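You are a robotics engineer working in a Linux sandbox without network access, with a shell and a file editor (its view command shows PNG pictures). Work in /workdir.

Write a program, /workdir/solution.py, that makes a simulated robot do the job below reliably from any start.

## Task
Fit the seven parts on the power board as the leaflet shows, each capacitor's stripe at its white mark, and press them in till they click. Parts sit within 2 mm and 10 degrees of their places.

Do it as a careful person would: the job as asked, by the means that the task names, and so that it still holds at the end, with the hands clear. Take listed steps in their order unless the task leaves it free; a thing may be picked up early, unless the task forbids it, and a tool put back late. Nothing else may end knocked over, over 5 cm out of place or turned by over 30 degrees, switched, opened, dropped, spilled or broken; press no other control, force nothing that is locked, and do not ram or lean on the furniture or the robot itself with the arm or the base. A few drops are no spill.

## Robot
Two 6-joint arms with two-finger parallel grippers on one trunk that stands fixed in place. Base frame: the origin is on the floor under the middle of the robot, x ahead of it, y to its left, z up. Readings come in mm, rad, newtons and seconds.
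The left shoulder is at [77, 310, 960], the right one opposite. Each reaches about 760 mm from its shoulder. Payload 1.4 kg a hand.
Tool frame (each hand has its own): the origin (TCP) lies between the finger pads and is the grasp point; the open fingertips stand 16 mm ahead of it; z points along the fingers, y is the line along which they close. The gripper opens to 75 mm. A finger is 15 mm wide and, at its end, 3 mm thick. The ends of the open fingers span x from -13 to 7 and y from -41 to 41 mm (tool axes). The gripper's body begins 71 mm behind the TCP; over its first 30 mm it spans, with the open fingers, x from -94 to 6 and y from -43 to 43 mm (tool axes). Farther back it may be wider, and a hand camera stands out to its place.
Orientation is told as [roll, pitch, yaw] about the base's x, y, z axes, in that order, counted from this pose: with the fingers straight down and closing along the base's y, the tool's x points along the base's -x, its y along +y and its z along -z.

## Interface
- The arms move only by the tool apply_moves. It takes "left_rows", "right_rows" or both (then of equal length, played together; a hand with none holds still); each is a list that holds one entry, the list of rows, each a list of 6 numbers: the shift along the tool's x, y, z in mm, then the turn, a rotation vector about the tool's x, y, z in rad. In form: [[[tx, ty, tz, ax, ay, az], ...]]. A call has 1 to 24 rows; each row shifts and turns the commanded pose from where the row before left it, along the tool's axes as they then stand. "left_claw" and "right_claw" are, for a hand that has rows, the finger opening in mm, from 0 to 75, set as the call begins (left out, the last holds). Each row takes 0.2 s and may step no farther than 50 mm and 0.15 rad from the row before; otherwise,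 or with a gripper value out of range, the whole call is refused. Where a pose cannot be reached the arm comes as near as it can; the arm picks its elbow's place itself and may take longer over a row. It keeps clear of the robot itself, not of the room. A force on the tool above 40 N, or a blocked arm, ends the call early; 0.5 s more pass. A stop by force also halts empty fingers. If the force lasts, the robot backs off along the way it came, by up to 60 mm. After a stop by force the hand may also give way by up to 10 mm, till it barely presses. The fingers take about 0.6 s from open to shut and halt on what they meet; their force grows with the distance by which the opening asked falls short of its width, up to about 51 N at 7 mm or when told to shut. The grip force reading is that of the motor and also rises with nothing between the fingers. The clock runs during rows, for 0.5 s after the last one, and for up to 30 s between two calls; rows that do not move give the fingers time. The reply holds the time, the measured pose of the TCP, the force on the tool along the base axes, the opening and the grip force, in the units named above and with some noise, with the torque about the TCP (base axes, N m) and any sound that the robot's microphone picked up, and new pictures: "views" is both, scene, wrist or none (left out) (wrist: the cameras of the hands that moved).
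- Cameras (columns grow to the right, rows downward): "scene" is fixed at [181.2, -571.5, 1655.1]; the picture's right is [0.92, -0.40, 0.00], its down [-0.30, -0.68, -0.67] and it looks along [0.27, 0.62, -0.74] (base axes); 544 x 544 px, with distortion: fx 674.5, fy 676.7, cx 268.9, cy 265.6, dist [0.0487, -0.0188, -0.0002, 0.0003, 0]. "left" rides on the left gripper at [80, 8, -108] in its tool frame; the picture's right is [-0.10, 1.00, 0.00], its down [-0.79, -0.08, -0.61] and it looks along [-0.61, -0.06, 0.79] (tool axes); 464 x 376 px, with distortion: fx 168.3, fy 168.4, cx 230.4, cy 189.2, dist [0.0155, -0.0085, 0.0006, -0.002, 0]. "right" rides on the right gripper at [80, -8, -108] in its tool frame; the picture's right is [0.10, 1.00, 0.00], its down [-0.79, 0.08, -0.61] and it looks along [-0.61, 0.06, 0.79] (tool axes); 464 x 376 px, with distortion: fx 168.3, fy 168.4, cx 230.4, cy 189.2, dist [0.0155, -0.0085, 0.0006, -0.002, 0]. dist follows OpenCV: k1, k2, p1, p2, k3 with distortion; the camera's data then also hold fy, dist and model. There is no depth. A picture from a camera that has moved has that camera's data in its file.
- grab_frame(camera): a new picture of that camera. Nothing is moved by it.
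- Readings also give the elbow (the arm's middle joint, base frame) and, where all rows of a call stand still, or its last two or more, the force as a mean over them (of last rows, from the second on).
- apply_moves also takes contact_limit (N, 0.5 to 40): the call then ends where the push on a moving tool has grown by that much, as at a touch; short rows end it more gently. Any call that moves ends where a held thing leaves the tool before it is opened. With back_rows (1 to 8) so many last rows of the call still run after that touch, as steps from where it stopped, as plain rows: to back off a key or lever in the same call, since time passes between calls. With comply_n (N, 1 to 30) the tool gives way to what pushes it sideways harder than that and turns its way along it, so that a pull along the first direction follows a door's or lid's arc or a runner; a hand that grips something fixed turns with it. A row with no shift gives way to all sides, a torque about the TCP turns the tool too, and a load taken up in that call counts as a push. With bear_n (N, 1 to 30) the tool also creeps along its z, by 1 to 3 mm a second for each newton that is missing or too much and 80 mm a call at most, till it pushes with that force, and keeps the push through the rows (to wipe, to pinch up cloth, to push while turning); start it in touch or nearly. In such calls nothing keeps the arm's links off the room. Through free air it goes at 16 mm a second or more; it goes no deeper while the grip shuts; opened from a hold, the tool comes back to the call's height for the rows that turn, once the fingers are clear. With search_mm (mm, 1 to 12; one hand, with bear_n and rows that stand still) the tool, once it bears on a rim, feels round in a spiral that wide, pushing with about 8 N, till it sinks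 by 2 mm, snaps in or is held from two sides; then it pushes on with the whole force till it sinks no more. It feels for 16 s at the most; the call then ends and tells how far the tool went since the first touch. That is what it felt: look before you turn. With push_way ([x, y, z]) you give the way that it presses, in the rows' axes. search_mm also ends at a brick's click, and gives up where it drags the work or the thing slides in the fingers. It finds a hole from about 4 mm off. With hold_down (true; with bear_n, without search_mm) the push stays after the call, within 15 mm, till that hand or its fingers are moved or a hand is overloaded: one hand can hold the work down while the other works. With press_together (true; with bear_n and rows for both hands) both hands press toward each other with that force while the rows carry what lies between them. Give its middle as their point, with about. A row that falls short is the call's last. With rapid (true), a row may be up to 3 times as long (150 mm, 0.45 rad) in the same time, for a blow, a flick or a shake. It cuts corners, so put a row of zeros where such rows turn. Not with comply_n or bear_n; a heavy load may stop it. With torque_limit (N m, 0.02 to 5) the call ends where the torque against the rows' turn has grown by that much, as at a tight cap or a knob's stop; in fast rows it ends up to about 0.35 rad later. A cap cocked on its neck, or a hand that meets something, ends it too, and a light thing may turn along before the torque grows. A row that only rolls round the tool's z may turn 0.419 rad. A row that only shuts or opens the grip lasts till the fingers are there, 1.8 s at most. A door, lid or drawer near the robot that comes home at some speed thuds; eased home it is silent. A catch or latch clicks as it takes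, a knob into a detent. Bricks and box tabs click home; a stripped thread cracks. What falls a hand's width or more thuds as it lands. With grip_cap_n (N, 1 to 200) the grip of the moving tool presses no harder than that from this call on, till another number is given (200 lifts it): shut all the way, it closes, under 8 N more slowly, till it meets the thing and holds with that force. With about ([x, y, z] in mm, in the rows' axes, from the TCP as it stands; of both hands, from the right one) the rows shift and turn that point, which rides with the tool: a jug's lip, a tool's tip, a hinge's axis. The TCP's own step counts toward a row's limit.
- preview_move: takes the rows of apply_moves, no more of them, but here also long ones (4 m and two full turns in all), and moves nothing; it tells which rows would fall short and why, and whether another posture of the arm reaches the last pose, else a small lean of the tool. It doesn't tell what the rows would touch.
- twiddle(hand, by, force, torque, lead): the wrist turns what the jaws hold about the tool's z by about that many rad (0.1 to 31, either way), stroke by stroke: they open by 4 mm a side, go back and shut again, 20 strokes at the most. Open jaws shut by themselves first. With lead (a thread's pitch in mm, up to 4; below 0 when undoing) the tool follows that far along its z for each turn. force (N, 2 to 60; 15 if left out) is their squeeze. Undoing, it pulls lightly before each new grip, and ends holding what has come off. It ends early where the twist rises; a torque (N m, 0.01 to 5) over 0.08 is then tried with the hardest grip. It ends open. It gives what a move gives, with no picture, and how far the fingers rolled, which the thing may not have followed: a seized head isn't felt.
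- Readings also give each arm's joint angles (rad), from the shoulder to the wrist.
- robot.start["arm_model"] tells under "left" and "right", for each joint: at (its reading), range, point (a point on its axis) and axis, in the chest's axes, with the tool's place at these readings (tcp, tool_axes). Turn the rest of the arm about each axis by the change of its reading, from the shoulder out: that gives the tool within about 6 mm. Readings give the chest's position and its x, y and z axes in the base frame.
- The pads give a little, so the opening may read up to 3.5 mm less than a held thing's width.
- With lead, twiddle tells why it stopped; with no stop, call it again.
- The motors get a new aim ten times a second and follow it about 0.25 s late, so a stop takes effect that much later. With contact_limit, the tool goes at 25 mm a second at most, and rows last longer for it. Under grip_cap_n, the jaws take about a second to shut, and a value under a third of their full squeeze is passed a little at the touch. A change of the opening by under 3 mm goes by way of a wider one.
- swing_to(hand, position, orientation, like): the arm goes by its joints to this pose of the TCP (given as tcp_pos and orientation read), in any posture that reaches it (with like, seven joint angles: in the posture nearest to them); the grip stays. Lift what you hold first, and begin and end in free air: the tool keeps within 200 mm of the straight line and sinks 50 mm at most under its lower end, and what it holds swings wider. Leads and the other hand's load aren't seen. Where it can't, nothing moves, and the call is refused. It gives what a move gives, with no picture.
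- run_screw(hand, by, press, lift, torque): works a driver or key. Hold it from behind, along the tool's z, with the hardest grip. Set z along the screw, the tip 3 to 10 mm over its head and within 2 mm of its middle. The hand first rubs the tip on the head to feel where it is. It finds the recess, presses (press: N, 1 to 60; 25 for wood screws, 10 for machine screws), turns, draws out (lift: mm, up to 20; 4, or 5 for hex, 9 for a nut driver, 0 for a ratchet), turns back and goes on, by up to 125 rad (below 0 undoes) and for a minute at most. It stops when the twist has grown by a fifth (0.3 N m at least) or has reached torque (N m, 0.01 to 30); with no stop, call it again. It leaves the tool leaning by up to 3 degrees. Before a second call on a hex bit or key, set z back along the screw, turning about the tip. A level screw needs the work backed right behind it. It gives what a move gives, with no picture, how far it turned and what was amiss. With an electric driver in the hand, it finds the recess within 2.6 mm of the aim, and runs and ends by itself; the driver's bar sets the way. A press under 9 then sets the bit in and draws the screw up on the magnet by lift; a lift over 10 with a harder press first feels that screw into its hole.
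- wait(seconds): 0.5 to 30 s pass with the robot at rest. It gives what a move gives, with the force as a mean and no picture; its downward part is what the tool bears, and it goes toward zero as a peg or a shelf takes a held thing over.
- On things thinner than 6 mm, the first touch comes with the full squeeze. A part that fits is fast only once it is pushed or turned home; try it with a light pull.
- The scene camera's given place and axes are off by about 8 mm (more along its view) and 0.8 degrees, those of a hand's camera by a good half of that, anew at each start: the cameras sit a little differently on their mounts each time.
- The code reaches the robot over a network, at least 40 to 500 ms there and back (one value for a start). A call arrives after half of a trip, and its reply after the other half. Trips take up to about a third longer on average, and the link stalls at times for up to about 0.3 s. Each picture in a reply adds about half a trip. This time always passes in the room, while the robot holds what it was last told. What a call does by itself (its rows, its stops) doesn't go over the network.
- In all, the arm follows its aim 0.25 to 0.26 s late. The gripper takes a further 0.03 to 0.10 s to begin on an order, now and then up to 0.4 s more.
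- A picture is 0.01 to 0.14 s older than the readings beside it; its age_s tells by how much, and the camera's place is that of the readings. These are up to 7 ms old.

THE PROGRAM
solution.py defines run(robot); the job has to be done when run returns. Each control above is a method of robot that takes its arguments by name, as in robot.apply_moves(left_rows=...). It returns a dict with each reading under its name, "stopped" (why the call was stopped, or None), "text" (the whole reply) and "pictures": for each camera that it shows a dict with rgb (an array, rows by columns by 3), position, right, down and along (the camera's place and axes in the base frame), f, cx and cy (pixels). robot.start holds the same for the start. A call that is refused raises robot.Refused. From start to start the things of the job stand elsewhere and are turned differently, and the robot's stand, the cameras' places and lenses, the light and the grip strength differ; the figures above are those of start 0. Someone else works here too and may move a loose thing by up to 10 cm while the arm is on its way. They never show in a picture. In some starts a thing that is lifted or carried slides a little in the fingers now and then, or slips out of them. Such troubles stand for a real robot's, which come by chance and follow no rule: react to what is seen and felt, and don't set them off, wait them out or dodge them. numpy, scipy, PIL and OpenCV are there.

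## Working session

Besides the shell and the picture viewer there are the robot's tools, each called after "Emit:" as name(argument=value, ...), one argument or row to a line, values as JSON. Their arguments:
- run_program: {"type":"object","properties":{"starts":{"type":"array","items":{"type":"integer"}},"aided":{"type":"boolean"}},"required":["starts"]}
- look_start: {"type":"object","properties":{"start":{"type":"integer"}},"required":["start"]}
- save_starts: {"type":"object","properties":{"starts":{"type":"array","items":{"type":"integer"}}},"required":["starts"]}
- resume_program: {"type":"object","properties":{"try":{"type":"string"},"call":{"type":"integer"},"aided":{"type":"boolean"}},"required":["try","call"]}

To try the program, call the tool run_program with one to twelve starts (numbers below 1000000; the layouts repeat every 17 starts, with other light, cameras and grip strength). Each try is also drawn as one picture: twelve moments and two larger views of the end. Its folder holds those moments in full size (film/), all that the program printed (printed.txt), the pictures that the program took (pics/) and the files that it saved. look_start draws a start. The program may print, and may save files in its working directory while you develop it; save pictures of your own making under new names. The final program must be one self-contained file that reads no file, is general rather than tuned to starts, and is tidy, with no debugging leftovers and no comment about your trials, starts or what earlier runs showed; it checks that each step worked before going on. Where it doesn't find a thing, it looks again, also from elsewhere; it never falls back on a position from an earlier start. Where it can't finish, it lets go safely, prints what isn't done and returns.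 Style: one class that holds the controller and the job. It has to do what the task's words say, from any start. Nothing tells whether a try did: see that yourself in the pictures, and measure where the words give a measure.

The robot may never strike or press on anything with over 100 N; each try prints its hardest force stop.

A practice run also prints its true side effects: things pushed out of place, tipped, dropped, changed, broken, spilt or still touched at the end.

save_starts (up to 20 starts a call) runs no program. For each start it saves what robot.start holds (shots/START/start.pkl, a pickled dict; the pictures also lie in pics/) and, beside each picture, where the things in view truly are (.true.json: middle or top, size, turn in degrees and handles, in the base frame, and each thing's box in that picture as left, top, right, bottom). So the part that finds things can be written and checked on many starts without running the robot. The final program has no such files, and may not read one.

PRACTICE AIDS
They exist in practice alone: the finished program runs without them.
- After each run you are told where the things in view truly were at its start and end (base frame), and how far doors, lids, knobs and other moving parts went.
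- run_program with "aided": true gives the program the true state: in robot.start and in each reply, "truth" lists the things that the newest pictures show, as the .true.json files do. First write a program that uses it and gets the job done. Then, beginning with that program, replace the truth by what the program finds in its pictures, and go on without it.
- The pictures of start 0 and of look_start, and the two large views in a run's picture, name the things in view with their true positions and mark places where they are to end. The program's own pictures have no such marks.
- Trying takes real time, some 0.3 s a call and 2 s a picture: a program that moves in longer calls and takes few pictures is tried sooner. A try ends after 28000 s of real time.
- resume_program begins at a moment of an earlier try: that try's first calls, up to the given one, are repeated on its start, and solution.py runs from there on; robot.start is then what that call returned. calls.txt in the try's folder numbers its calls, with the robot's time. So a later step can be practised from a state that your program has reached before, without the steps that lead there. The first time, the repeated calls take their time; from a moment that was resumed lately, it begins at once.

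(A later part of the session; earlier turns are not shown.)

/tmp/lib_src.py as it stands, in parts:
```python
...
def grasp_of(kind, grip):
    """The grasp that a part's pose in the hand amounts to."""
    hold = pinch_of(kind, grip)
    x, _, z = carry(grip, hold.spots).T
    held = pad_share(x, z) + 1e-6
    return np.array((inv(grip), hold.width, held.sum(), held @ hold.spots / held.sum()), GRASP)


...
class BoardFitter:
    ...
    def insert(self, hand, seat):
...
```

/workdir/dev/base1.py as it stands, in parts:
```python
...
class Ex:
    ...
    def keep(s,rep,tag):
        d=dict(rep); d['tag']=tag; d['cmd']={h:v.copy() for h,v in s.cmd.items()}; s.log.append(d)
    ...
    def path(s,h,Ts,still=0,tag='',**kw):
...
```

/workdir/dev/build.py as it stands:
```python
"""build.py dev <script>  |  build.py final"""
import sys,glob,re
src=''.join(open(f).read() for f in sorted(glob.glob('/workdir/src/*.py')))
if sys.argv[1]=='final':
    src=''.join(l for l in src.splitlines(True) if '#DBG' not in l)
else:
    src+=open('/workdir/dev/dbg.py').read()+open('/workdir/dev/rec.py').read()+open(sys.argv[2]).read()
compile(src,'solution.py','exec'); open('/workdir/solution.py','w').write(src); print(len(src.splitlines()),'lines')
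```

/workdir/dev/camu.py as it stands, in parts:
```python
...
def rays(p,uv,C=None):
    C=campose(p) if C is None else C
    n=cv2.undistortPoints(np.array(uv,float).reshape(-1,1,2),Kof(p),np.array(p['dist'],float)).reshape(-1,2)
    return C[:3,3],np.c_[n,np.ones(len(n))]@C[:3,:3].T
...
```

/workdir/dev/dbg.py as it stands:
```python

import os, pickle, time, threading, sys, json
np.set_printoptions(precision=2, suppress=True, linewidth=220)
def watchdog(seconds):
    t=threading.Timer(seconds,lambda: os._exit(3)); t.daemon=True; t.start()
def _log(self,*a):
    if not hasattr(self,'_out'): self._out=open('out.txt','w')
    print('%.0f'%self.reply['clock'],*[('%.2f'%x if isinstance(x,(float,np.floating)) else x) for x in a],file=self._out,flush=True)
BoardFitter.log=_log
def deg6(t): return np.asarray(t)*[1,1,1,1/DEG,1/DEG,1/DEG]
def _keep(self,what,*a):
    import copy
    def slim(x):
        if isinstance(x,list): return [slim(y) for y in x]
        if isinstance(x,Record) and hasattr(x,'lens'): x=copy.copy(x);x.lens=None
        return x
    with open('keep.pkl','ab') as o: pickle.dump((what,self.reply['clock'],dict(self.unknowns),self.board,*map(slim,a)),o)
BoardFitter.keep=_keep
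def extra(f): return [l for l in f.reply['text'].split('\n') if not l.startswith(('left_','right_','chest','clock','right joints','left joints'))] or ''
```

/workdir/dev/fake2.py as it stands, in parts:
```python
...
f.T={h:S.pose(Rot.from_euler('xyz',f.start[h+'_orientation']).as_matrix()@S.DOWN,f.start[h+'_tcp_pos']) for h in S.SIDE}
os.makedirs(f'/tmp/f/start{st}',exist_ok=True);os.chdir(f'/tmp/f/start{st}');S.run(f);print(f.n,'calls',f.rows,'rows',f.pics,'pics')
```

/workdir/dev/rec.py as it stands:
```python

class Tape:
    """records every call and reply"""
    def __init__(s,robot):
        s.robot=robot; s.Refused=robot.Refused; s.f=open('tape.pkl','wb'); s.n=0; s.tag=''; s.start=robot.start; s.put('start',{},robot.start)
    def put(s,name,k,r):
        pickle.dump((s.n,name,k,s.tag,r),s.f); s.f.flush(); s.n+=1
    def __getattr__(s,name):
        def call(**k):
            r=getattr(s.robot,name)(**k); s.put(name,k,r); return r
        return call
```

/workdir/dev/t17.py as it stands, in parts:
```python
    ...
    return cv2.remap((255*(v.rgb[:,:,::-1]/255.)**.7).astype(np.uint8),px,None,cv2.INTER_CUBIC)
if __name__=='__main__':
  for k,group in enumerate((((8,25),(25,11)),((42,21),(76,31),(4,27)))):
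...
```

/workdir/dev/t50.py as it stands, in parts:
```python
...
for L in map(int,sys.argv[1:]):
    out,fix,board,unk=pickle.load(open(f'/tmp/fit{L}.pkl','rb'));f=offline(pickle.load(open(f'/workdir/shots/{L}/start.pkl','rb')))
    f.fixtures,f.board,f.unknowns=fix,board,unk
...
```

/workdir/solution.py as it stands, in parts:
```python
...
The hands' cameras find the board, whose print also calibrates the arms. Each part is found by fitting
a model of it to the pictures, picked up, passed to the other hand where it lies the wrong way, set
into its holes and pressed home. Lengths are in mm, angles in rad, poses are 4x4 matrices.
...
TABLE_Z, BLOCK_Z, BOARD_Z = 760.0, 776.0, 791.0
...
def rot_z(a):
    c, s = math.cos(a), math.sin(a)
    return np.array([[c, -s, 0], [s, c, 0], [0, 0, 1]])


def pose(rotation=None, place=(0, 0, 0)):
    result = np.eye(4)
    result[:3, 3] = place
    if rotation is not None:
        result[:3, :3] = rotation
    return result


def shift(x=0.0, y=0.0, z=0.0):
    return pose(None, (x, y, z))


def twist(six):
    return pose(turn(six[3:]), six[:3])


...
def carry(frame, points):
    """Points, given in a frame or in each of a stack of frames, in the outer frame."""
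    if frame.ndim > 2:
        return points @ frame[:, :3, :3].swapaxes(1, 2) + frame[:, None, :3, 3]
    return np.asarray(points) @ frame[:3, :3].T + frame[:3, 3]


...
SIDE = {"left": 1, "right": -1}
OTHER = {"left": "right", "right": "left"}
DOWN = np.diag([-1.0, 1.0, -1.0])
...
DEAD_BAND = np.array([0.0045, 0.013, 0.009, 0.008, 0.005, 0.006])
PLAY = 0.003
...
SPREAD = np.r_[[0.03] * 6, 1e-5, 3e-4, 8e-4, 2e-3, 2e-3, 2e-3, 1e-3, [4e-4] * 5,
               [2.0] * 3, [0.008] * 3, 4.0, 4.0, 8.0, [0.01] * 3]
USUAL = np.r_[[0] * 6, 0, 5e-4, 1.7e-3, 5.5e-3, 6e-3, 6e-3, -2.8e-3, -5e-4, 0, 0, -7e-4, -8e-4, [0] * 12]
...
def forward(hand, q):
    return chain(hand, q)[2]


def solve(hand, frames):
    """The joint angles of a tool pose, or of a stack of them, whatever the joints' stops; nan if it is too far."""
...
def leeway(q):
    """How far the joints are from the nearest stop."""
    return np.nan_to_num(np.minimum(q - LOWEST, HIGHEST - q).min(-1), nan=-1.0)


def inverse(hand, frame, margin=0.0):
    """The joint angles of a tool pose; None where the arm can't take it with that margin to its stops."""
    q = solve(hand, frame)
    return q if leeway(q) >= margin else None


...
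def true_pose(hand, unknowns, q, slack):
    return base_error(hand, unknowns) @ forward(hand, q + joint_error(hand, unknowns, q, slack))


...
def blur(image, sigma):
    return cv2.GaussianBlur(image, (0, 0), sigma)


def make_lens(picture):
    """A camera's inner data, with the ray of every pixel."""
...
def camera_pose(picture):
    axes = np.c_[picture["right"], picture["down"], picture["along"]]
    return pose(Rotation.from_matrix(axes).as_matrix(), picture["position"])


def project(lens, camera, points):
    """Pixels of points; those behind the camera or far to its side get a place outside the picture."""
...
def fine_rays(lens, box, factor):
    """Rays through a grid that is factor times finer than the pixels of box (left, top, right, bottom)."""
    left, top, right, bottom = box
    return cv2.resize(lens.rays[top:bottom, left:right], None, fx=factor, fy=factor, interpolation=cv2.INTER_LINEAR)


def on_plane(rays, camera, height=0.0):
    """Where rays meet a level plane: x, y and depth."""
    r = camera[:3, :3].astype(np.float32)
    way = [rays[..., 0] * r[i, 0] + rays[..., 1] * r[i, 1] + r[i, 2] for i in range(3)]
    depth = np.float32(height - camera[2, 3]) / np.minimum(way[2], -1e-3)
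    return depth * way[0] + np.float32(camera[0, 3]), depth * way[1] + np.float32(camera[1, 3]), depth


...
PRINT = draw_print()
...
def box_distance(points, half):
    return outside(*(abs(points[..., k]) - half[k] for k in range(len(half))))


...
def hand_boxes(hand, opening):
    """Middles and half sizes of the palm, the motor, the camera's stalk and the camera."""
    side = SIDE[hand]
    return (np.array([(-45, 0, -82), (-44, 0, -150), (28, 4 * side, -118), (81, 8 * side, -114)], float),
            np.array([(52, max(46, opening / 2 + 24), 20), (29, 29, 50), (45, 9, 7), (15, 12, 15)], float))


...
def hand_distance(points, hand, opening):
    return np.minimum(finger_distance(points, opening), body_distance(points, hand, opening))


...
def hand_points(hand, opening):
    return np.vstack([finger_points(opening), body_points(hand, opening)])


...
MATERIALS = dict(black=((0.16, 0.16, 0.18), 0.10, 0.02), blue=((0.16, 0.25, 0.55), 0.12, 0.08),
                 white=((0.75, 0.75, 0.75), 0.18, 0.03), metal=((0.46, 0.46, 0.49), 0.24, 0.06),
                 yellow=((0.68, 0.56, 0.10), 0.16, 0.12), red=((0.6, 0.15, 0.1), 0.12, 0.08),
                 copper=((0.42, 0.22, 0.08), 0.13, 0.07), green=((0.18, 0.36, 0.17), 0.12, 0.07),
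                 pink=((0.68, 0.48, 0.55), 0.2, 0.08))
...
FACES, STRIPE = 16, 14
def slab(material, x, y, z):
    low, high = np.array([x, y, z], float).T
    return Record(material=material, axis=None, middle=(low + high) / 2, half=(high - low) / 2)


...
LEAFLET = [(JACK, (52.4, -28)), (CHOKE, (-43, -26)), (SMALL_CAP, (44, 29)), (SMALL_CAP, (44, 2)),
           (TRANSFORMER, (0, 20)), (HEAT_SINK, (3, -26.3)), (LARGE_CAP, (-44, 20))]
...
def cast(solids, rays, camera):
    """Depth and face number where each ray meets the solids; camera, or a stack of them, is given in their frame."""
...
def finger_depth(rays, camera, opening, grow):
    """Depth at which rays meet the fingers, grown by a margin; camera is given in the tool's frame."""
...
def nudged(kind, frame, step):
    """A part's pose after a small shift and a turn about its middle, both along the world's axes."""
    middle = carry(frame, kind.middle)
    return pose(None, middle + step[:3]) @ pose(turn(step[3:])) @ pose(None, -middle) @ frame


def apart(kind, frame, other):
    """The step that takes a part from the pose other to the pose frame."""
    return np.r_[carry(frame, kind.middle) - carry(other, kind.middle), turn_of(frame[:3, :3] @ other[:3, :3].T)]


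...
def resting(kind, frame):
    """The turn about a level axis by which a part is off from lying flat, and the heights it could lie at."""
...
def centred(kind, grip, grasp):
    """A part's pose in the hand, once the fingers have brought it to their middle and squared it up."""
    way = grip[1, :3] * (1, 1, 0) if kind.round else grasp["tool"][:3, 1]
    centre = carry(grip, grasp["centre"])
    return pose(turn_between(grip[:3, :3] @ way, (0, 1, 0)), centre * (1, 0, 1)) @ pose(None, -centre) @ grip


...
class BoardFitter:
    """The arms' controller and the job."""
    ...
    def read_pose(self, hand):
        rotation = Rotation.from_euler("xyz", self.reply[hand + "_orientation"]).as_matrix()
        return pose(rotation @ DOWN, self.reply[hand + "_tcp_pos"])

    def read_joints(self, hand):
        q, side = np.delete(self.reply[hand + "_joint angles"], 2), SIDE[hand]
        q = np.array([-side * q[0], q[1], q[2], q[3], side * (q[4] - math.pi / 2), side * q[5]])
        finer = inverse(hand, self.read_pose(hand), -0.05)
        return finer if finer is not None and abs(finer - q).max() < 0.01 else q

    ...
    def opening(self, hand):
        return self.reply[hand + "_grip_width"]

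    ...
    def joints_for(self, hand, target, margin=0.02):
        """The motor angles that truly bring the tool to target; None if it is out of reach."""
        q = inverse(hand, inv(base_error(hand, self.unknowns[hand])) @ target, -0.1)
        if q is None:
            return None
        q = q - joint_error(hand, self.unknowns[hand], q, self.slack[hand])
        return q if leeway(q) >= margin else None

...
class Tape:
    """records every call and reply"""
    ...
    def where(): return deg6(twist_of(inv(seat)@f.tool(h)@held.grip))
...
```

View /tmp/a.png

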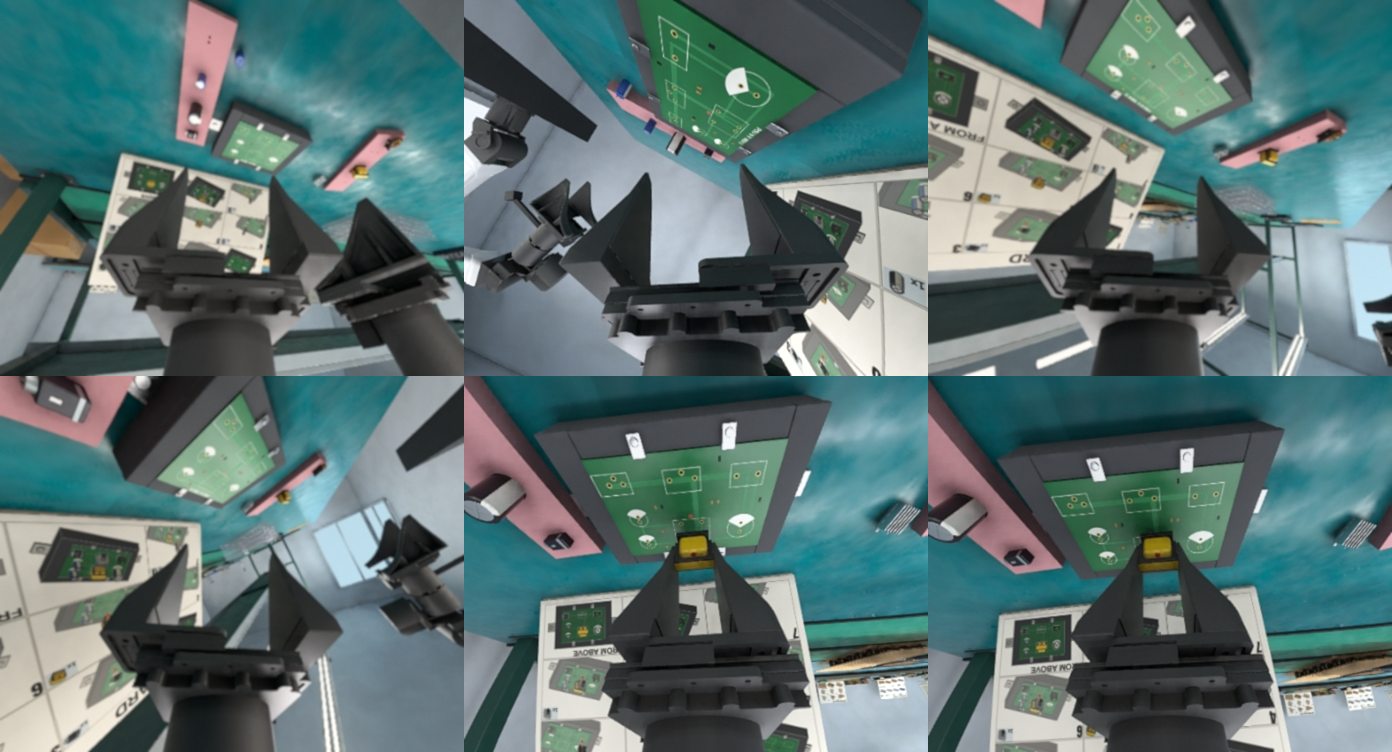

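```bash
cd /workdir && cat >> dev/dbg.py <<'E'
ALWAYS=True;LIMIT=1500
def _versus(self,kind,frame):
    """where the truth is against this pose: shift of the centre, yaw and tilt"""
    exact=getattr(getattr(self.robot,'robot',self.robot),'exact',None)
    if exact:
        return min((deg6(apart(kind,frame,p@pose(rot_z(s)))) for k,p in exact() if k is kind for s in (0,math.pi)[:1+kind.half_turn]),key=lambda d:norm(d[:3])+norm(d[3:])/20)
    T=[t for t in self.reply.get('truth') or [] if t['name']==kind.name]
    c=carry(frame,(0,0,(kind.height-5)/2))
    if not T: return ''
    t=min(T,key=lambda t:norm(c-t['centre']))
    return 'vs %s yaw %.0f/%.0f tilt %.0f/%.0f'%(np.round(c-t['centre'],1),np.degrees(np.arctan2(frame[1,0],frame[0,0])),t['yaw'],np.degrees(np.arccos(np.clip(frame[2,2],-1,1))),t['tilt'])
BoardFitter.versus=_versus
E
cat > dev/p9.py <<'E'

def run(robot):
    watchdog(5400)
    f=BoardFitter(Tape(robot))
    try: f.run()
    except Exception:
        import traceback; f.log(traceback.format_exc()); print(traceback.format_exc()[-400:])
    f.log('END',time.process_time(),f.robot.n)
E
cat > dev/sim.py <<'E'
"""a kinematic stand-in for the robot, with pictures"""
import sys,os,pickle,json,glob,time; sys.path.insert(0,'/workdir')
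from solution import *
import solution as S
COL=dict(table=(.1,.42,.47),board=(.25,.5,.3),holder=(.22,.22,.24),paper=(.78,.77,.72),wall=(.5,.55,.62),hand=(.15,.15,.16))
class Fake:
    class Refused(Exception): pass
    def __init__(s,st,slips=()):
        L=st%17;s.r=np.random.default_rng(st);s.base=pickle.load(open(f'/workdir/shots/{L}/start.pkl','rb'))
        parts,fx,s.board,_=pickle.load(open(f'/tmp/fit{L}.pkl','rb'));s.fx=fx
        K={k.name:k for k,_ in LEAFLET};s.parts=[Record(kind=K[n],pose=p.copy(),by={},snapped=False) for n,p,*_ in parts]
        s.u={h:USUAL+SPREAD*s.r.normal(size=30)*np.r_[[.7]*6,[.3]*12,[.7]*12] for h in SIDE}
        s.cmd={h:pose(Rotation.from_euler('xyz',s.base[h+'_orientation']).as_matrix()@DOWN,s.base[h+'_tcp_pos']) for h in SIDE}
        s.mount={h:inv(s.cmd[h])@camera_pose(s.base['pictures'][h]) for h in SIDE}
        s.q={h:inverse(h,s.cmd[h]) for h in SIDE};s.sl={h:np.zeros(6) for h in SIDE};s.open={h:75. for h in SIDE};s.claw=dict(s.open)
        s.lens={h:make_lens(s.base['pictures'][h]) for h in SIDE};s.clock=0;s.n=s.pics=0;s.heard=[];s.notes=[];s.cpu=0;s.last=time.process_time();s.worst={}
        s.start=s.rep(list(SIDE))
    def exact(s): return [(p.kind,p.pose) for p in s.parts]
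    def tool(s,h): return true_pose(h,s.u[h],s.q[h],s.sl[h])
    def render(s,h):
        s.pics+=1;lens=s.lens[h];cam=s.tool(h)@s.mount[h]@twist(s.u[h][24:]);rays=lens.rays
        img=np.empty(rays.shape[:2]+(3,),np.float32);img[:]=COL['wall'];x,y,D=on_plane(rays,cam,TABLE_Z)
        t=(x>170)&(x<900)&(abs(y)<600)&(D<2000);D=np.where(t,D,np.inf);img[t]=COL['table']
        def put(solids,fr,col):
            d,l=cast(solids,rays,inv(fr)@cam);m=d<D;D[m]=d[m];img[m]=np.outer(np.array([.6,.7,1])[l[m]%FACES],col)
        for n,b in s.fx.items():
            if n=='leaflet': put([slab('',(-72,-70),(-210,210),(-150,140))],b.pose,np.array(COL['paper'])/.6)
            else: put([slab('',*np.c_[-b.half,b.half-(0,0,.3*(n=='holder'))])],b.pose,MATERIALS['pink'][0] if 'block' in n else COL['holder'])
        u,v,d=on_plane(fine_rays(lens,(0,0,*lens.size),2),inv(s.board)@cam)
        pr=cv2.resize(cv2.remap(PRINT,(u+70)*8-.5,(v+50)*8-.5,cv2.INTER_LINEAR),lens.size,interpolation=cv2.INTER_AREA)
        u,v,d=on_plane(rays,inv(s.board)@cam);m=(abs(u)<67)&(abs(v)<43)&(d<D)&(d>0);D[m]=d[m];img[m]=COL['board']+pr[m][:,None]*(np.array([.85,.85,.85])-COL['board'])
        for g in SIDE:
            loc=inv(s.tool(g))@cam;d=finger_depth(rays,loc,s.open[g],0)
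            d=np.minimum(d,cast([slab('',*np.c_[m_-h_,m_+h_]) for m_,h_ in list(zip(*hand_boxes(g,s.open[g])))[:2 if g==h else 4]],rays,loc)[0]);m=(d<D)&(d>0);D[m]=d[m];img[m]=COL['hand']
        for p in sorted(s.parts,key=lambda p:-norm(p.pose[:3,3]-cam[:3,3])):
            px=project(lens,cam,carry(p.pose,p.kind.points))
            if px.min()<-900: continue
            l,t=np.maximum(px.min(0).astype(int)-2,0);r,b=np.minimum(px.max(0).astype(int)+3,lens.size)
            if r-l<2 or b-t<2: continue
            d,lab=cast(p.kind.solids,fine_rays(lens,(l,t,r,b),3),inv(p.pose)@cam);up=lambda a:np.repeat(np.repeat(a,3,0),3,1)
            m=d<up(D[t:b,l:r]);big=up(img[t:b,l:r]);cols=np.array([c for c,_,_ in MATERIALS.values()])[p.kind.materials]*(.8+.12*(np.arange(len(p.kind.materials))%3))[:,None]
            big[m]=cols[lab[m]];img[t:b,l:r]=cv2.resize(big,(r-l,b-t),interpolation=cv2.INTER_AREA)
        img=blur(img,.75)+s.r.normal(0,.008,img.shape);nom=forward(h,s.q[h])@s.mount[h]
        return dict(s.base['pictures'][h],rgb=np.clip(img*255,0,255).astype(np.uint8),position=nom[:3,3],right=nom[:3,0],down=nom[:3,1],along=nom[:3,2])
    def rep(s,views=(),text=''):
        r={k:v for k,v in s.base.items() if k!='pictures'};s.n+=1;s.clock+=.8;r['clock']=s.clock;r['stopped']=None
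        r['text']=text+''.join('\nheard: '+x for x in s.heard);s.heard=[];r['pictures']={h:s.render(h) for h in views}
        for h,g in SIDE.items():
            q=s.q[h];T=forward(h,q);r[h+'_tcp_pos']=T[:3,3].tolist();r[h+'_orientation']=Rotation.from_matrix(T[:3,:3]@DOWN).as_euler('xyz').tolist()
            r[h+'_joint angles']=[-g*q[0],q[1],0,q[2],q[3],np.pi/2+g*q[4],g*q[5]];r[h+'_grip_width']=s.open[h]
        s.last=time.process_time();return r
    def note(s,*a): s.notes.append((round(s.clock),)+a)
    def hit(s,what,gap):
        if gap<-.5 and gap<s.worst.get((what,s.clock//15),0)-.7: s.worst[what,s.clock//15]=gap;s.note('HIT',what,round(gap,1))
    def fingers(s,h):
        T=s.tool(h);held=[p for p in s.parts if h in p.by]
        if held:
            p=held[0]
            if s.claw[h]>s.open[h]+1:
                del p.by[h];s.open[h]=s.claw[h]
                if not p.by and not p.snapped:
                    lean,hs=resting(p.kind,p.pose);c=carry(p.pose,p.kind.middle);s.note('DROP',p.kind.name,round(c[2]-hs[0]),np.rint(c).tolist())
                    p.pose=nudged(p.kind,p.pose,np.r_[0,0,hs[0]-c[2],-lean])
            return
        for p in s.parts:
            G=inv(T)@p.pose
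            if norm(carry(G,p.kind.middle))<45 and not p.snapped:
                if p.kind.round:
                    w=G[1,:3];a=math.atan2(w[1],w[0]);G0=G@pose(rot_z(a))
                else: a=0;G0=G
                g=grasp_of(p.kind,G0)
                if g['area']>4 and s.claw[h]<g['width'] and abs(carry(G0,g['centre'])[1])<s.open[h]/2 and s.open[h]>g['width']:
                    C=centred(p.kind,G0)@pose(rot_z(-a));s.note('grip',h,p.kind.name,np.round(deg6(apart(p.kind,C,G)),1).tolist(),round(float(g['area'])))
                    p.by[h]=C;s.open[h]=float(g['width'])-.9;return
        s.open[h]=s.claw[h]
    def step(s,h):
        q=solve(h,s.cmd[h])
        if leeway(q)<-.003: s.short=True;s.note('short',h,np.round(q,2).tolist());return
        m=np.clip(s.q[h],q-DEAD_BAND,q+DEAD_BAND);s.sl[h]=np.clip(s.sl[h]+(m-s.q[h])/PLAY,-1,1);s.q[h]=m;T=s.tool(h)
        for p in s.parts:
            if h==next(iter(p.by),None) and not p.snapped:
                p.pose=T@p.by[h];loc=inv(s.board)@p.pose;tips=carry(loc,p.kind.tips)
                if tips[:,2].min()<0 and (abs(tips[0,:2])<(70,45)).all():
                    for k,pl in LEAFLET:
                        for sp in (0,math.pi)[:1+k.half_turn] if k is p.kind else ():
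                            seat=shift(*pl)@pose(rot_z(sp));e=norm((tips-carry(seat,k.tips))[:,:2],axis=1).max()
                            if e<.9 and not p.snapped: p.snapped=True;p.pose=s.board@seat;s.heard.append('snap');s.note('snap',k.name,pl)
            elif h not in p.by and norm(p.pose[:3,3]-T[:3,3])<250:
                s.hit(h+' '+p.kind.name,hand_distance(carry(inv(T)@p.pose,p.kind.points[len(p.kind.tips):]),h,round(s.open[h])).min())
        P=carry(T,hand_points(h,round(s.open[h])));s.hit(h+' table',P[:,2].min()-TABLE_Z)
        for n,b in s.fx.items(): s.hit(h+' '+n,box_distance(carry(b.back,P),b.half).min())
        o=OTHER[h];s.hit('hands',hand_distance(carry(inv(s.tool(o)),P),o,round(s.open[o])).min())
    def think(s): d=min(time.process_time()-s.last,30);s.cpu+=d;s.clock+=d
    def apply_moves(s,views=None,**k):
        s.think();H=[h for h in SIDE if h+'_rows' in k];s.short=False;n={len(k[h+'_rows'][0]) for h in H};assert len(n)==1 and 1<=max(n)<=24,n
        for h in H: assert 0<=k[h+'_claw']<=75;s.claw[h]=k[h+'_claw'];s.fingers(h)
        for i in range(max(n)):
            s.clock+=.2
            for h in H:
                w=k[h+'_rows'][0][i];assert norm(w[:3])<=50 and norm(w[3:])<=.15,w
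                s.cmd[h]=s.cmd[h]@twist(np.array(w));s.step(h)
        return s.rep(H if views else (),'out of reach' if s.short else '')
    def swing_to(s,hand,**k): s.think();s.cmd[hand]=forward(hand,s.q[hand]);return s.rep()
    def grab_frame(s,camera): s.think();return s.rep([camera])
if __name__=='__main__':
  for st in map(int,sys.argv[1:]):
    os.makedirs(f'/tmp/f/start{st}',exist_ok=True);os.chdir(f'/tmp/f/start{st}');os.system('rm -f keep.pkl');f=Fake(st);S.run(f)
    open('notes.txt','w').write('\n'.join(map(str,f.notes)))
    print(st,f.n,'calls',f.pics,'pics clock',round(f.clock),'cpu',round(f.cpu),'snapped',sum(p.snapped for p in f.parts),[n for n in f.notes if n[1] not in('grip','snap')][:12],flush=True)
E
python3 dev/build.py dev dev/p9.py && (OMP_NUM_THREADS=1 timeout 500 python3 dev/sim.py 16 > /tmp/o16.txt 2>&1 & OMP_NUM_THREADS=1 timeout 500 python3 dev/sim.py 0 > /tmp/o0.txt 2>&1; wait); cat /tmp/o16.txt /tmp/o0.txt; tail -30 /tmp/f/start16/out.txt | cut -c1-220
```

```text
2503 lines
All seven parts have clicked in.
16 197 calls 73 pics clock 642 cpu 92 snapped 7 [(266, 'HIT', 'right holder', np.float64(-3.4)), (266, 'HIT', 'right holder', np.float64(-4.6)), (267, 'HIT', 'right holder', np.float64(-9.4)), (270, 'HIT', 'right holder', np.float64(-1.1)), (313, 'HIT', 'left holder', np.float64(-4.6)), (313, 'HIT', 'left holder', np.float64(-6.4)), (314, 'HIT', 'left table', np.float64(-2.5)), (314, 'HIT', 'left holder', np.float64(-14.9)), (314, 'HIT', 'left table', np.float64(-15.3)), (314, 'HIT', 'left table', np.float64(-27.5)), (315, 'HIT', 'left table', np.float64(-12.6)), (315, 'HIT', 'left holder', np.float64(-11.9))]
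All seven parts have clicked in.
0 212 calls 86 pics clock 714 cpu 126 snapped 7 [(270, 'HIT', 'right holder', np.float64(-4.5)), (270, 'HIT', 'right holder', np.float64(-5.8)), (271, 'HIT', 'right holder', np.float64(-10.3)), (366, 'HIT', 'right holder', np.float64(-5.8)), (366, 'HIT', 'right holder', np.float64(-10.8)), (367, 'HIT', 'right holder', np.float64(-15.0)), (369, 'HIT', 'right ring choke', np.float64(-3.7)), (415, 'HIT', 'right holder', np.float64(-7.4)), (416, 'HIT', 'right holder', np.float64(-13.3)), (417, 'HIT', 'right holder', np.float64(-14.9)), (511, 'HIT', 'left holder', np.float64(-8.3)), (511, 'HIT', 'left barrel jack', np.float64(-2.0))]
549 closing left 23.10 24
551 closed left 23.10 24 0.10 [-0.6 -0.3  0. ]
562 inspect heat sink [ 0.13  0.28 -0.5  -0.14  0.18  0.46] sd [0.38 0.16 0.63 0.39 0.82 0.41] miss 0.01 4387 [-4397, -2872, -3613, -2855] [0] [ 1.78 -1.11 -0.5 ] [ 0.17 -4.23  1.36  0.1   0.06 -0.19]
562 PLAN heat sink left 2.31 seat 74.01238393118773
574 sight left (np.float32(0.98748565), array([-0.01,  0.15, -0.05,  0.  , -0.  ,  0.  ]))
574 grip left heat sink [ 0.35  0.15 -1.33 -0.01  0.94  0.  ] miss 0.05 1388 -1359.66 [ 0.48 -3.47  1.19  0.07  1.09 -0.22]
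574 CYCLE heat sink 0 [-0. -0.  0.]
576   above [-0.18 -0.16  7.7  -0.04  0.05 -0.  ] [-0. -0.  0. -0.  0.  0.] [0. 0. 0. 0. 0. 0.]
581 ~~ ['heard: snap']
581   pressed [-12.19 -15.76 -25.14  -3.88   2.9   -0.14] [-0.6 -0.3  0. ] ['snap']
584 released 42.00 ['snap']
586 ===== large capacitor 117.99
586 PICK large capacitor right 3.39 seat 22.00 72.95 [ 0.13 -0.49 -0.87]
595 confirm large capacitor [ 0.26 -1.17 -0.14  0.05  0.01  0.06] miss 0.02 0.03 1317 -7872.65 [0] [-0.98 -4.18  0.26 -0.    0.03 -0.34]
597   approach right [ 1.66  0.16 -0.92 -0.13 -0.05 -0.21] [-0.  0.  0. -0.  1.  0.] [ 0.6 -0.2  0.3]
599   approach right [-0.12 -0.13  0.08  0.03 -0.05 -0.02] [ 0.  0. -0. -0.  1.  0.] [ 0.6 -0.2  0.3]
599 confirm large capacitor [ 0.1  -0.31 -0.11 -0.07  0.01  0.06] miss 0.02 0.02 1586 -10249.64 [0] [-0.88 -4.5   0.15 -0.07  0.04 -0.28]
602   approach right [ 0.03 -0.13  0.04  0.02  0.   -0.02] [-0.  0. -0.  0. -0.  0.] [ 0.6 -0.2  0.3]
604 closing right 21.10 22
605 closed right 21.10 22 0.00 [ 0.6 -0.2  0.3]
616 inspect large capacitor [ 0.7   0.46 -1.17 -0.17  0.16  0.31] sd [0.26 0.13 0.38 0.19 0.23 0.37] miss 0.02 4929 [-6900, -6343, -4556, -4818, -4939, -4811, -4712] [0] [ 0.24 -0.17  0.98] [-0.16 -2.19  0.64  0.1   0.08
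616 PLAN large capacitor right 1.89 seat 68.23522907243888
628 sight right (np.float32(0.9961585), array([-0.03, -0.08, -0.02, -0.  ,  0.  ,  0.  ]))
628 grip right large capacitor [ 0.25 -0.08 -0.39  0.19  0.1   0.39] miss 0.02 1589 -1701.94 [ 0.38 -3.85  1.08  0.08  0.22 -0.89]
628 CYCLE large capacitor 0 [-0. -0.  0.]
630   above [ 0.01 -0.15  7.93  0.   -0.06  0.  ] [-0. -0.  0. -0.  1.  0.] [0. 0. 0. 0. 0. 0.]
634 ~~ ['heard: snap']
634   pressed [  5.82 -14.42 -17.11  -3.17  -1.5    0.31] [ 0.6 -0.2  0.3] ['snap']
637 released 40.00 ['snap']
642 END 125.85 197
```

```bash
cd /workdir && python3 - <<'E'
s=open('dev/sim.py').read()
s=s.replace("""        m=np.clip(s.q[h],q-DEAD_BAND,q+DEAD_BAND);s.sl[h]""","""        m=np.clip(s.q[h],q-DEAD_BAND,q+DEAD_BAND)
        for p in s.parts:
            if h in p.by:
                loc=inv(s.board)@true_pose(h,s.u[h],m,s.sl[h])@p.by[h]
                if loc[2,3]<-3 and (abs(loc[:2,3])<(90,70)).all(): return
        s.sl[h]""")
open('dev/sim.py','w').write(s)
E
(OMP_NUM_THREADS=1 timeout 560 python3 dev/sim.py 9 5 > /tmp/oa.txt 2>&1 & OMP_NUM_THREADS=1 timeout 560 python3 dev/sim.py 11 15 > /tmp/ob.txt 2>&1; wait); cat /tmp/oa.txt /tmp/ob.txt | cut -c1-700; for s in 9 5 11 15; do echo == $s; grep -E "PICK|PLAN|!!|Error" /tmp/f/start$s/out.txt | cut -c1-150; done
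```

```text
All seven parts have clicked in.
9 221 calls 82 pics clock 711 cpu 115 snapped 7 [(249, 'DROP', 'barrel jack', 5, [265.0, 32.0, 771.0])]
Setback: the left arm has no clear way.
Setback: the left arm has no clear way.
Setback: the left arm has no clear way.
Setback: the left arm has no clear way.
Setback: the left arm has no clear way.
Setback: the left arm has no clear way.
Setback: the left arm has no clear way.
Setback: the left arm has no clear way.
Setback: the left arm has no clear way.
Not fitted: small capacitor.
5 275 calls 116 pics clock 1014 cpu 206 snapped 6 [(425, 'DROP', 'barrel jack', 4, [241.0, 55.0, 776.0]), (778, 'DROP', 'small capacitor', 1, [313.0, -424.0, 767.0]), (927, 'HIT', 'right table', np.float64(-13.9)), (927, 'HIT', 'right holder', np.float64(-3.3))]
All seven parts have clicked in.
11 221 calls 85 pics clock 726 cpu 118 snapped 7 [(250, 'DROP', 'barrel jack', 1, [338.0, -375.0, 767.0])]
Setback: the left arm has no clear way.
Setback: the left arm has no clear way.
Setback: the left arm has no clear way.
Setback: the left arm has no clear way.
Setback: the left arm has no clear way.
Setback: the left arm has no clear way.
Setback: the left arm has no clear way.
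Setback: the left arm has no clear way.
Setback: the left arm has no clear way.
Not fitted: small capacitor.
15 188 calls 74 pics clock 633 cpu 106 snapped 6 [(295, 'HIT', 'left holder', np.float64(-2.3)), (410, 'DROP', 'small capacitor', 0, [364.0, -497.0, 767.0]), (573, 'HIT', 'left holder', np.float64(-1.7))]
== 9
178 PICK barrel jack right 13.62 lay 22.00 39.68 [ 0.01  0.01 -1.  ]
235 PLAN barrel jack right 11.50 lay 43.67193675829041
272 PICK barrel jack left 10.91 pass 22.00 32.16 [-0. -0. -1.]
303 PLAN barrel jack left 9.90 ('pass', np.float64(13.0), np.float64(27.274359353944895), array([4.46])) 33.928030795004375
348 PLAN barrel jack right 7.13 seat 6.707307430920879
381 PICK ring choke left 2.99 seat 10.00 113.59 [ 0.14 -0.48 -0.87]
406 PLAN ring choke left 1.59 seat 112.02633230417396
453 PICK small capacitor right 3.97 seat 13.00 42.98 [ 0.23  0.44 -0.87]
486 PLAN small capacitor right 2.09 seat 44.592003574460286
509 PICK small capacitor right 3.33 seat 13.00 50.07 [ 0.23 -0.11 -0.97]
533 PLAN small capacitor right 1.86 seat 50.4032093799933
555 PICK transformer left 3.72 seat 30.00 118.70 [ 0.68  0.18 -0.71]
585 PLAN transformer left 1.95 seat 117.81805181967673
607 PICK heat sink left 3.80 seat 24.00 69.55 [ 0.5   0.13 -0.86]
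630 PLAN heat sink left 2.30 seat 77.90415493182762
654 PICK large capacitor right 3.59 seat 22.00 72.95 [ 0.17 -0.48 -0.86]
684 PLAN large capacitor right 1.98 seat 70.67508475994791
== 5
369 PICK barrel jack right 13.57 lay 22.00 38.18 [ 0.17  0.03 -0.99]
404 PLAN barrel jack right 11.50 lay 33.88683350880808
450 PICK barrel jack left 7.53 seat 13.00 34.30 [-0.12 -0.57 -0.82]
483 PLAN barrel jack left 2.12 seat 47.09879585898107
504 PICK ring choke left 8.50 pass 21.40 21.64 [ 0.11  0.09 -0.99]
534 PLAN ring choke left 5.60 ('pass', np.float64(10.0), np.float64(59.845887450304566), array([1.41])) 23.418213551284378
570 PLAN ring choke right 2.29 seat 55.87877354270724
590 PICK small capacitor right 12.31 pass 13.00 17.72 [ 0.25 -0.04 -0.97]
616 PLAN small capacitor right 8.13 ('pass', np.float64(13.0), np.float64(24.728421092569302), array([2.89])) 23.51464865931721
653 PLAN small capacitor left 2.93 seat 26.92646134949928
680 PICK small capacitor right 10.96 pass 13.00 15.04 [-0.  0. -1.]
744 PLAN small capacitor right 7.04 ('pass', np.float64(13.0), np.float64(25.234609117738366), array([1.69])) 16.88900131675138
744 !!! the left arm has no clear way
744 PLAN small capacitor right 7.24 ('pass', np.float64(13.0), np.float64(19.00242393382437), array([1.47])) 16.88900131675138
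744 !!! the left arm has no clear way
744 PLAN small capacitor right 7.17 ('pass', np.float64(13.0), np.float64(25.234609117738366), array([1.89])) 16.88900131675138
744 !!! the left arm has no clear way
744 PLAN small capacitor right 7.04 ('pass', np.float64(13.0), np.float64(25.234609117738366), array([1.69])) 16.88900131675138
744 !!! the left arm has no clear way
744 PLAN small capacitor right 7.04 ('pass', np.float64(13.0), np.float64(25.234609117738366), array([1.69])) 16.88900131675138
744 !!! the left arm has no clear way
744 PLAN small capacitor right 7.04 ('pass', np.float64(13.0), np.float64(25.234609117738366), array([1.69])) 16.88900131675138
744 !!! the left arm has no clear way
744 PLAN small capacitor right 7.04 ('pass', np.float64(13.0), np.float64(25.234609117738366), array([1.69])) 16.88900131675138
744 !!! the left arm has no clear way
744 PLAN small capacitor right 7.04 ('pass', np.float64(13.0), np.float64(25.234609117738366), array([1.69])) 16.88900131675138
744 !!! the left arm has no clear way
744 PLAN small capacitor right 7.04 ('pass', np.float64(13.0), np.float64(25.234609117738366), array([1.69])) 16.88900131675138
744 !!! the left arm has no clear way
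781 PICK transformer left 1.81 seat 30.00 124.22 [ 0.23  0.09 -0.97]
816 PLAN transformer left 0.99 seat 120.54111631783977
839 PICK heat sink left 7.78 pass 24.00 61.21 [-0.31  0.02 -0.95]
870 PLAN heat sink left 6.62 ('pass', np.float64(24.0), np.float64(37.486480911003675), array([1.82])) 77.62252269502527
907 PLAN heat sink right 2.68 seat 31.082844897773334
953 PICK large capacitor left 3.18 seat 22.00 76.36 [ 0.02 -0.5  -0.87]
987 PLAN large capacitor left 1.62 seat 74.57086912079173
== 11
176 PICK barrel jack right 16.43 lay 16.00 15.57 [ 0.45  0.18 -0.88]
234 PLAN barrel jack right 11.50 lay 14.265716104985598
270 PICK barrel jack right 10.30 pass 22.00 27.48 [-0.  0. -1.]
309 PLAN barrel jack right 8.20 ('pass', np.float64(13.0), np.float64(39.41713127647948), array([3.38])) 32.04271488689321
347 PLAN barrel jack left 2.76 seat 39.116789679906304
368 PICK ring choke left 8.06 pass 21.40 22.32 [-0.02  0.1  -0.99]
402 PLAN ring choke left 5.13 ('pass', np.float64(10.0), np.float64(72.48936490538904), array([1.15])) 23.466324674769883
442 PLAN ring choke right 1.71 seat 75.63444578133982
463 PICK small capacitor right 3.83 seat 13.00 50.07 [ 0.24  0.08 -0.97]
488 PLAN small capacitor right 2.22 seat 52.137677171989765
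511 PICK small capacitor right 3.57 seat 13.00 50.07 [ 0.02  0.25 -0.97]
541 PLAN small capacitor right 1.85 seat 51.01999750877334
563 PICK transformer left 1.98 seat 30.00 124.22 [ 0.24  0.11 -0.97]
593 PLAN transformer left 1.12 seat 129.10157737389548
616 PICK heat sink left 2.98 seat 24.00 82.44 [ 0.24  0.11 -0.96]
642 PLAN heat sink left 1.98 seat 88.72758524041069
666 PICK large capacitor right 3.70 seat 22.00 67.59 [ 0.33 -0.38 -0.87]
697 PLAN large capacitor right 2.08 seat 59.44360244438387
== 15
171 PICK barrel jack right 11.17 pass 13.00 35.77 [ 0.46  0.15 -0.88]
238 PLAN barrel jack right 8.41 ('pass', np.float64(22.0), np.float64(22.63179676972449), array([1.69])) 44.58296446555016
276 PLAN barrel jack left 3.69 seat 20.88264773299616
298 PICK ring choke left 2.06 seat 10.00 117.96 [ 0.    0.01 -1.  ]
322 PLAN ring choke left 1.25 seat 118.82979174622167
345 PICK small capacitor right 13.68 pass 13.00 21.27 [ 0.22 -0.45 -0.86]
383 PLAN small capacitor right 7.03 ('pass', np.float64(13.0), np.float64(29.580254037844384), array([1.53])) 21.2954901550979
383 !!! the left arm has no clear way
383 PLAN small capacitor right 7.03 ('pass', np.float64(13.0), np.float64(29.580254037844384), array([1.53])) 21.2954901550979
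383 !!! the left arm has no clear way
383 PLAN small capacitor right 7.03 ('pass', np.float64(13.0), np.float64(29.580254037844384), array([1.53])) 21.2954901550979
383 !!! the left arm has no clear way
383 PLAN small capacitor right 7.03 ('pass', np.float64(13.0), np.float64(29.580254037844384), array([1.53])) 21.2954901550979
383 !!! the left arm has no clear way
383 PLAN small capacitor right 7.03 ('pass', np.float64(13.0), np.float64(29.580254037844384), array([1.53])) 21.2954901550979
383 !!! the left arm has no clear way
383 PLAN small capacitor right 7.03 ('pass', np.float64(13.0), np.float64(29.580254037844384), array([1.53])) 21.2954901550979
383 !!! the left arm has no clear way
383 PLAN small capacitor right 7.03 ('pass', np.float64(13.0), np.float64(29.580254037844384), array([1.53])) 21.2954901550979
383 !!! the left arm has no clear way
383 PLAN small capacitor right 7.03 ('pass', np.float64(13.0), np.float64(29.580254037844384), array([1.53])) 21.2954901550979
383 !!! the left arm has no clear way
383 PLAN small capacitor right 7.03 ('pass', np.float64(13.0), np.float64(29.580254037844384), array([1.53])) 21.2954901550979
383 !!! the left arm has no clear way
413 PICK small capacitor right 4.13 seat 13.00 50.85 [ 0.47  0.17 -0.87]
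440 PLAN small capacitor right 2.23 seat 51.54192017946409
466 PICK transformer left 2.56 seat 30.00 116.62 [ 0.42  0.27 -0.87]
498 PLAN transformer left 1.35 seat 119.37388274120178
520 PICK heat sink left 5.10 seat 24.00 70.32 [ 0.11 -0.68 -0.72]
553 PLAN heat sink left 2.62 seat 72.61472133587411
576 PICK large capacitor right 4.81 seat 22.00 70.03 [ 0.7  -0.03 -0.71]
606 PLAN large capacitor right 2.81 seat 64.97517248653877
```

```bash
cd /workdir && awk '$1>=300 && $1<=385' /tmp/f/start9/out.txt | cut -c1-260; cat /tmp/f/start9/notes.txt | head -5; echo; awk '$1>=900 && $1<=935' /tmp/f/start5/out.txt | cut -c1-230;  awk '$1>=100 && $1<=370' /tmp/f/start5/out.txt | grep -v sight | cut -c1-260
```

```text
303 inspect barrel jack [-0.63  0.17  0.65 -0.67 12.36  0.48] sd [0.48 0.16 0.72 0.54 1.28 0.54] miss 0.19 2302 [-2032, -1354, -1481, -1540, -1150] [0] [-1.18  0.87  1.74] [ 0.02 -2.43  0.82 10.86 -5.02  1.53]
303 PLAN barrel jack left 9.90 ('pass', np.float64(13.0), np.float64(27.274359353944895), array([4.46])) 33.928030795004375
318 grip left barrel jack [ 0.    0.02  0.03  0.18 -0.36 -0.22] miss 0.03 768 -946.58 [  1.32   0.55  -1.87 -10.53   4.9    1.01]
322 offered barrel jack [-1.62  0.64 -0.08  0.12  0.16 -0.15] lined [ 5.93 -4.17 -1.92] sd [1.2  1.79 0.46] miss 0.33 166 -86.82
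324   approach right [ 2.66  0.96 -0.23 -0.08  0.12 -0.09] [-2.  0.  0. -0.  2.  2.] [-1.  -0.3 -0.3]
326   approach right [-0.39  0.3   0.1  -0.01 -0.12  0.18] [-0.  0.  0. -0.  2.  3.] [-1.  -0.3 -0.3]
326 offered barrel jack [-2.11  0.38 -0.    0.12  0.39 -0.34] lined [ 5.93 -4.17 -1.92] sd [1.04 1.76 0.34] miss 0.38 331 -162.24
329   approach right [ 0.38  0.24 -0.09 -0.08  0.12 -0.2 ] [-0.  0.  0. -0. -2. -3.] [-1.  -0.3 -0.3]
331 closing right 12.10 13.00
332 closed right 12.10 13.00 0.00 [-1.  -0.3 -0.3]
348 inspect barrel jack [ 3.65  0.17  1.03 -0.16 -1.34 -0.  ] sd [0.43 0.16 0.71 0.55 0.9  0.54] miss 0.02 1390 [-1923, -1476, -1506] [0] [-1.02 -0.14 -2.94] [0.81 1.6  1.17 0.72 0.03 0.47]
348 PLAN barrel jack right 7.13 seat 6.707307430920879
354 sight right (np.float32(0.99671364), array([-0.07, -0.06, -0.04, -0.  ,  0.  ,  0.  ]))
354 grip right barrel jack [ 0.16 -0.05  0.09  0.02  0.06  0.07] miss 0.05 567 -478.02 [1.3  1.56 0.28 0.73 0.11 0.15]
354 CYCLE barrel jack 0 [-0.  0.  0.]
356   above [-0.11  0.17  8.1   0.03  0.03  0.  ] [-0.  0. -0.  0. -0.  0.] [0. 0. 0. 0. 0. 0.]
360   pressed [ 2.93 -4.78 -3.17 -1.14 -0.56 -0.64] [-1.  -0.3 -0.3] []
362 CYCLE barrel jack 1 [ 0.19 -0.34  0.  ]
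364   above [ 0.29  0.55  8.53  0.1   0.02 -0.05] [ 1. -0.  0. -0.  0.  0.] [-0.  0. -0.  0. -0.  0.]
368   pressed [ 2.8  -4.81 -2.74 -1.04 -0.65 -1.53] [-1.  -0.3 -0.3] []
370 CYCLE barrel jack 2 [-0.25 -0.03 -0.  ]
372   above [-0.43  0.    8.11  0.01  0.01 -0.02] [-1. -0.  0. -0.  0. -0.] [ 0.  0. -0. -0. -0.  0.]
376 ~~ ['heard: snap']
376   pressed [ 2.34 -5.72 -2.88 -1.09 -0.74 -1.36] [-1.  -0.3 -0.3] ['snap']
379 released 31.00 ['snap']
381 ===== ring choke 116.26
381 PICK ring choke left 2.99 seat 10.00 113.59 [ 0.14 -0.48 -0.87]
385 confirm ring choke [ 0.45 -1.52 -0.35  0.17 -0.02 -0.2 ] miss 0.05 0.05 634 -4419.50 [0] [ 1.28 -1.82 -0.09  0.32 -0.23  0.77]
(217, 'grip', 'right', 'barrel jack', [0.0, -0.0, -0.0, 0.0, -0.0, 0.2], 45)
(249, 'DROP', 'barrel jack', 5, [265.0, 32.0, 771.0])
(288, 'grip', 'left', 'barrel jack', [0.0, 0.2, -0.0, 0.2, -0.0, 0.5], 26)
(329, 'grip', 'right', 'barrel jack', [0.0, -0.4, 0.1, 10.5, 0.0, -5.9], 10)
(372, 'snap', 'barrel jack', (52.4, -28))

907 inspect heat sink [-0.38  0.09  0.48 -0.06  0.31  0.3 ] sd [0.42 0.16 0.73 0.33 0.74 0.36] miss 0.02 4802 [-5192, -4111, -4557, -4099] [0] [-1.15 -0.41  1.06] [ 0.81 -1.08  0.99 -0.61 -0.02 -0.07]
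907 PLAN heat sink right 2.68 seat 31.082844897773334
919 sight right (np.float32(0.99489874), array([ 0.15,  0.  ,  0.11, -0.  , -0.  ,  0.  ]))
919 grip right heat sink [-0.05  0.07 -0.35 -0.07  0.34 -0.1 ] miss 0.05 1431 -1366.09 [-1.05  0.44  2.18  0.02  0.96  0.2 ]
919 CYCLE heat sink 0 [0. 0. 0.]
922   above [ 0.03 -0.01  7.99 -0.   -0.01 -0.  ] [ 0.  0. -0.  0. -0. -0.] [0. 0. 0. 0. 0. 0.]
926   pressed [-1.04 -4.55 -0.6  -0.82 -0.22 -0.98] [0.2 0.4 0. ] []
927 CYCLE heat sink 1 [-0.21 -0.2   0.  ]
930   above [-2.69 -2.83  7.74 -0.07  0.08  0.3 ] [ 0. -0.  0. -0.  0. -0.] [ 0.  0. -0.  0. -0. -0.]
934   pressed [ 0.16 -2.58  2.86 -0.41 -0.04 -0.44] [0.2 0.4 0. ] []
934 CYCLE heat sink 2 [-0.28  0.4   0.  ]
124 block left 1.34 [436.82 246.08 760.  ] -68.00
137 block right 1.62 [ 397.81 -131.42  760.  ] -86.00
172 block right 1.48 [ 398.12 -133.6   760.  ] -85.00
172 spot [438. 244. 784.] 1.00 [('transformer', -14141, np.float64(0.03), 7067), ('transformer', -14000, np.float64(0.05), 7060), ('heat sink', -4598, np.float64(0.87), 5878)]
172 NAMED transformer [ 0.55  0.31  0.75  0.08 -0.04 -0.  ] [0, 140]
172 spot [300. 208. 772.] 0.99 []
172 spot [508. 288. 784.] 0.99 [('ring choke', -6607, np.float64(0.04), 3986), ('ring choke', -4413, np.float64(0.45), 3872), ('ring choke', -3642, np.float64(0.51), 3937), ('barrel jack', -3533, np.float64(0.65), 3274)]
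172 NAMED ring choke [0.96 0.87 0.69 0.03 0.63 0.09] [0]
172 spot [322. 228. 772.] 0.96 []
172 spot [ 472. -118.  784.] 0.92 [('barrel jack', -4573, np.float64(0.03), 2785), ('barrel jack', -4296, np.float64(0.11), 2830), ('barrel jack', -4177, np.float64(0.14), 2812), ('barrel jack', -4121, np.float64(0.15), 2818), ('barrel jack', -3974, np.float64
172 NAMED barrel jack [ 0.93  0.55  0.98 -0.08 -0.02 -0.14] [0]
172 spot [310. -92. 772.] 0.88 [('small capacitor', -3341, np.float64(0.04), 2750), ('small capacitor', -3202, np.float64(0.09), 2757), ('small capacitor', -3141, np.float64(0.1), 2779), ('small capacitor', -3051, np.float64(0.12), 2810), ('small capacitor', -
172 NAMED small capacitor [0.55 0.81 0.72 0.84 0.04 0.12] [0, 138, 199]
172 spot [ 422. -134.  784.] 0.88 [('large capacitor', -11886, np.float64(0.03), 7033), ('large capacitor', -10707, np.float64(0.15), 7146), ('large capacitor', -9676, np.float64(0.13), 7052), ('large capacitor', -9469, np.float64(0.16), 7042)]
172 NAMED large capacitor [ 1.15  0.43  0.46 -0.04 -0.    0.06] [0]
172 spot [ 362. -140.  784.] 0.87 [('small capacitor', -5062, np.float64(0.03), 3413), ('small capacitor', -4656, np.float64(0.11), 3404), ('small capacitor', -4475, np.float64(0.12), 3426), ('small capacitor', -4471, np.float64(0.12), 3424)]
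172 NAMED small capacitor [ 0.79  0.58  0.92 -0.03  0.1   0.07] [0]
172 spot [432. 208. 772.] 0.77 []
172 spot [280. 198. 772.] 0.69 []
172 spot [474. -90. 772.] 0.53 []
172 spot [300. 208. 772.] 0.99 []
172 spot [322. 228. 772.] 0.96 []
172 spot [310. -92. 772.] 0.88 []
369 spot [302. 210. 772.] 0.99 [('heat sink', -9403, np.float64(0.02), 7434), ('heat sink', -9091, np.float64(0.04), 7379), ('heat sink', -8160, np.float64(0.12), 7436), ('heat sink', -8156, np.float64(0.13), 7456), ('heat sink', -8124, np.float64(0.16), 7288)
369 NAMED heat sink [ 0.28  0.99 -0.08  0.1   0.08 -0.07] [0]
369 ===== barrel jack 263.59
369 PICK barrel jack right 13.57 lay 22.00 38.18 [ 0.17  0.03 -0.99]
```

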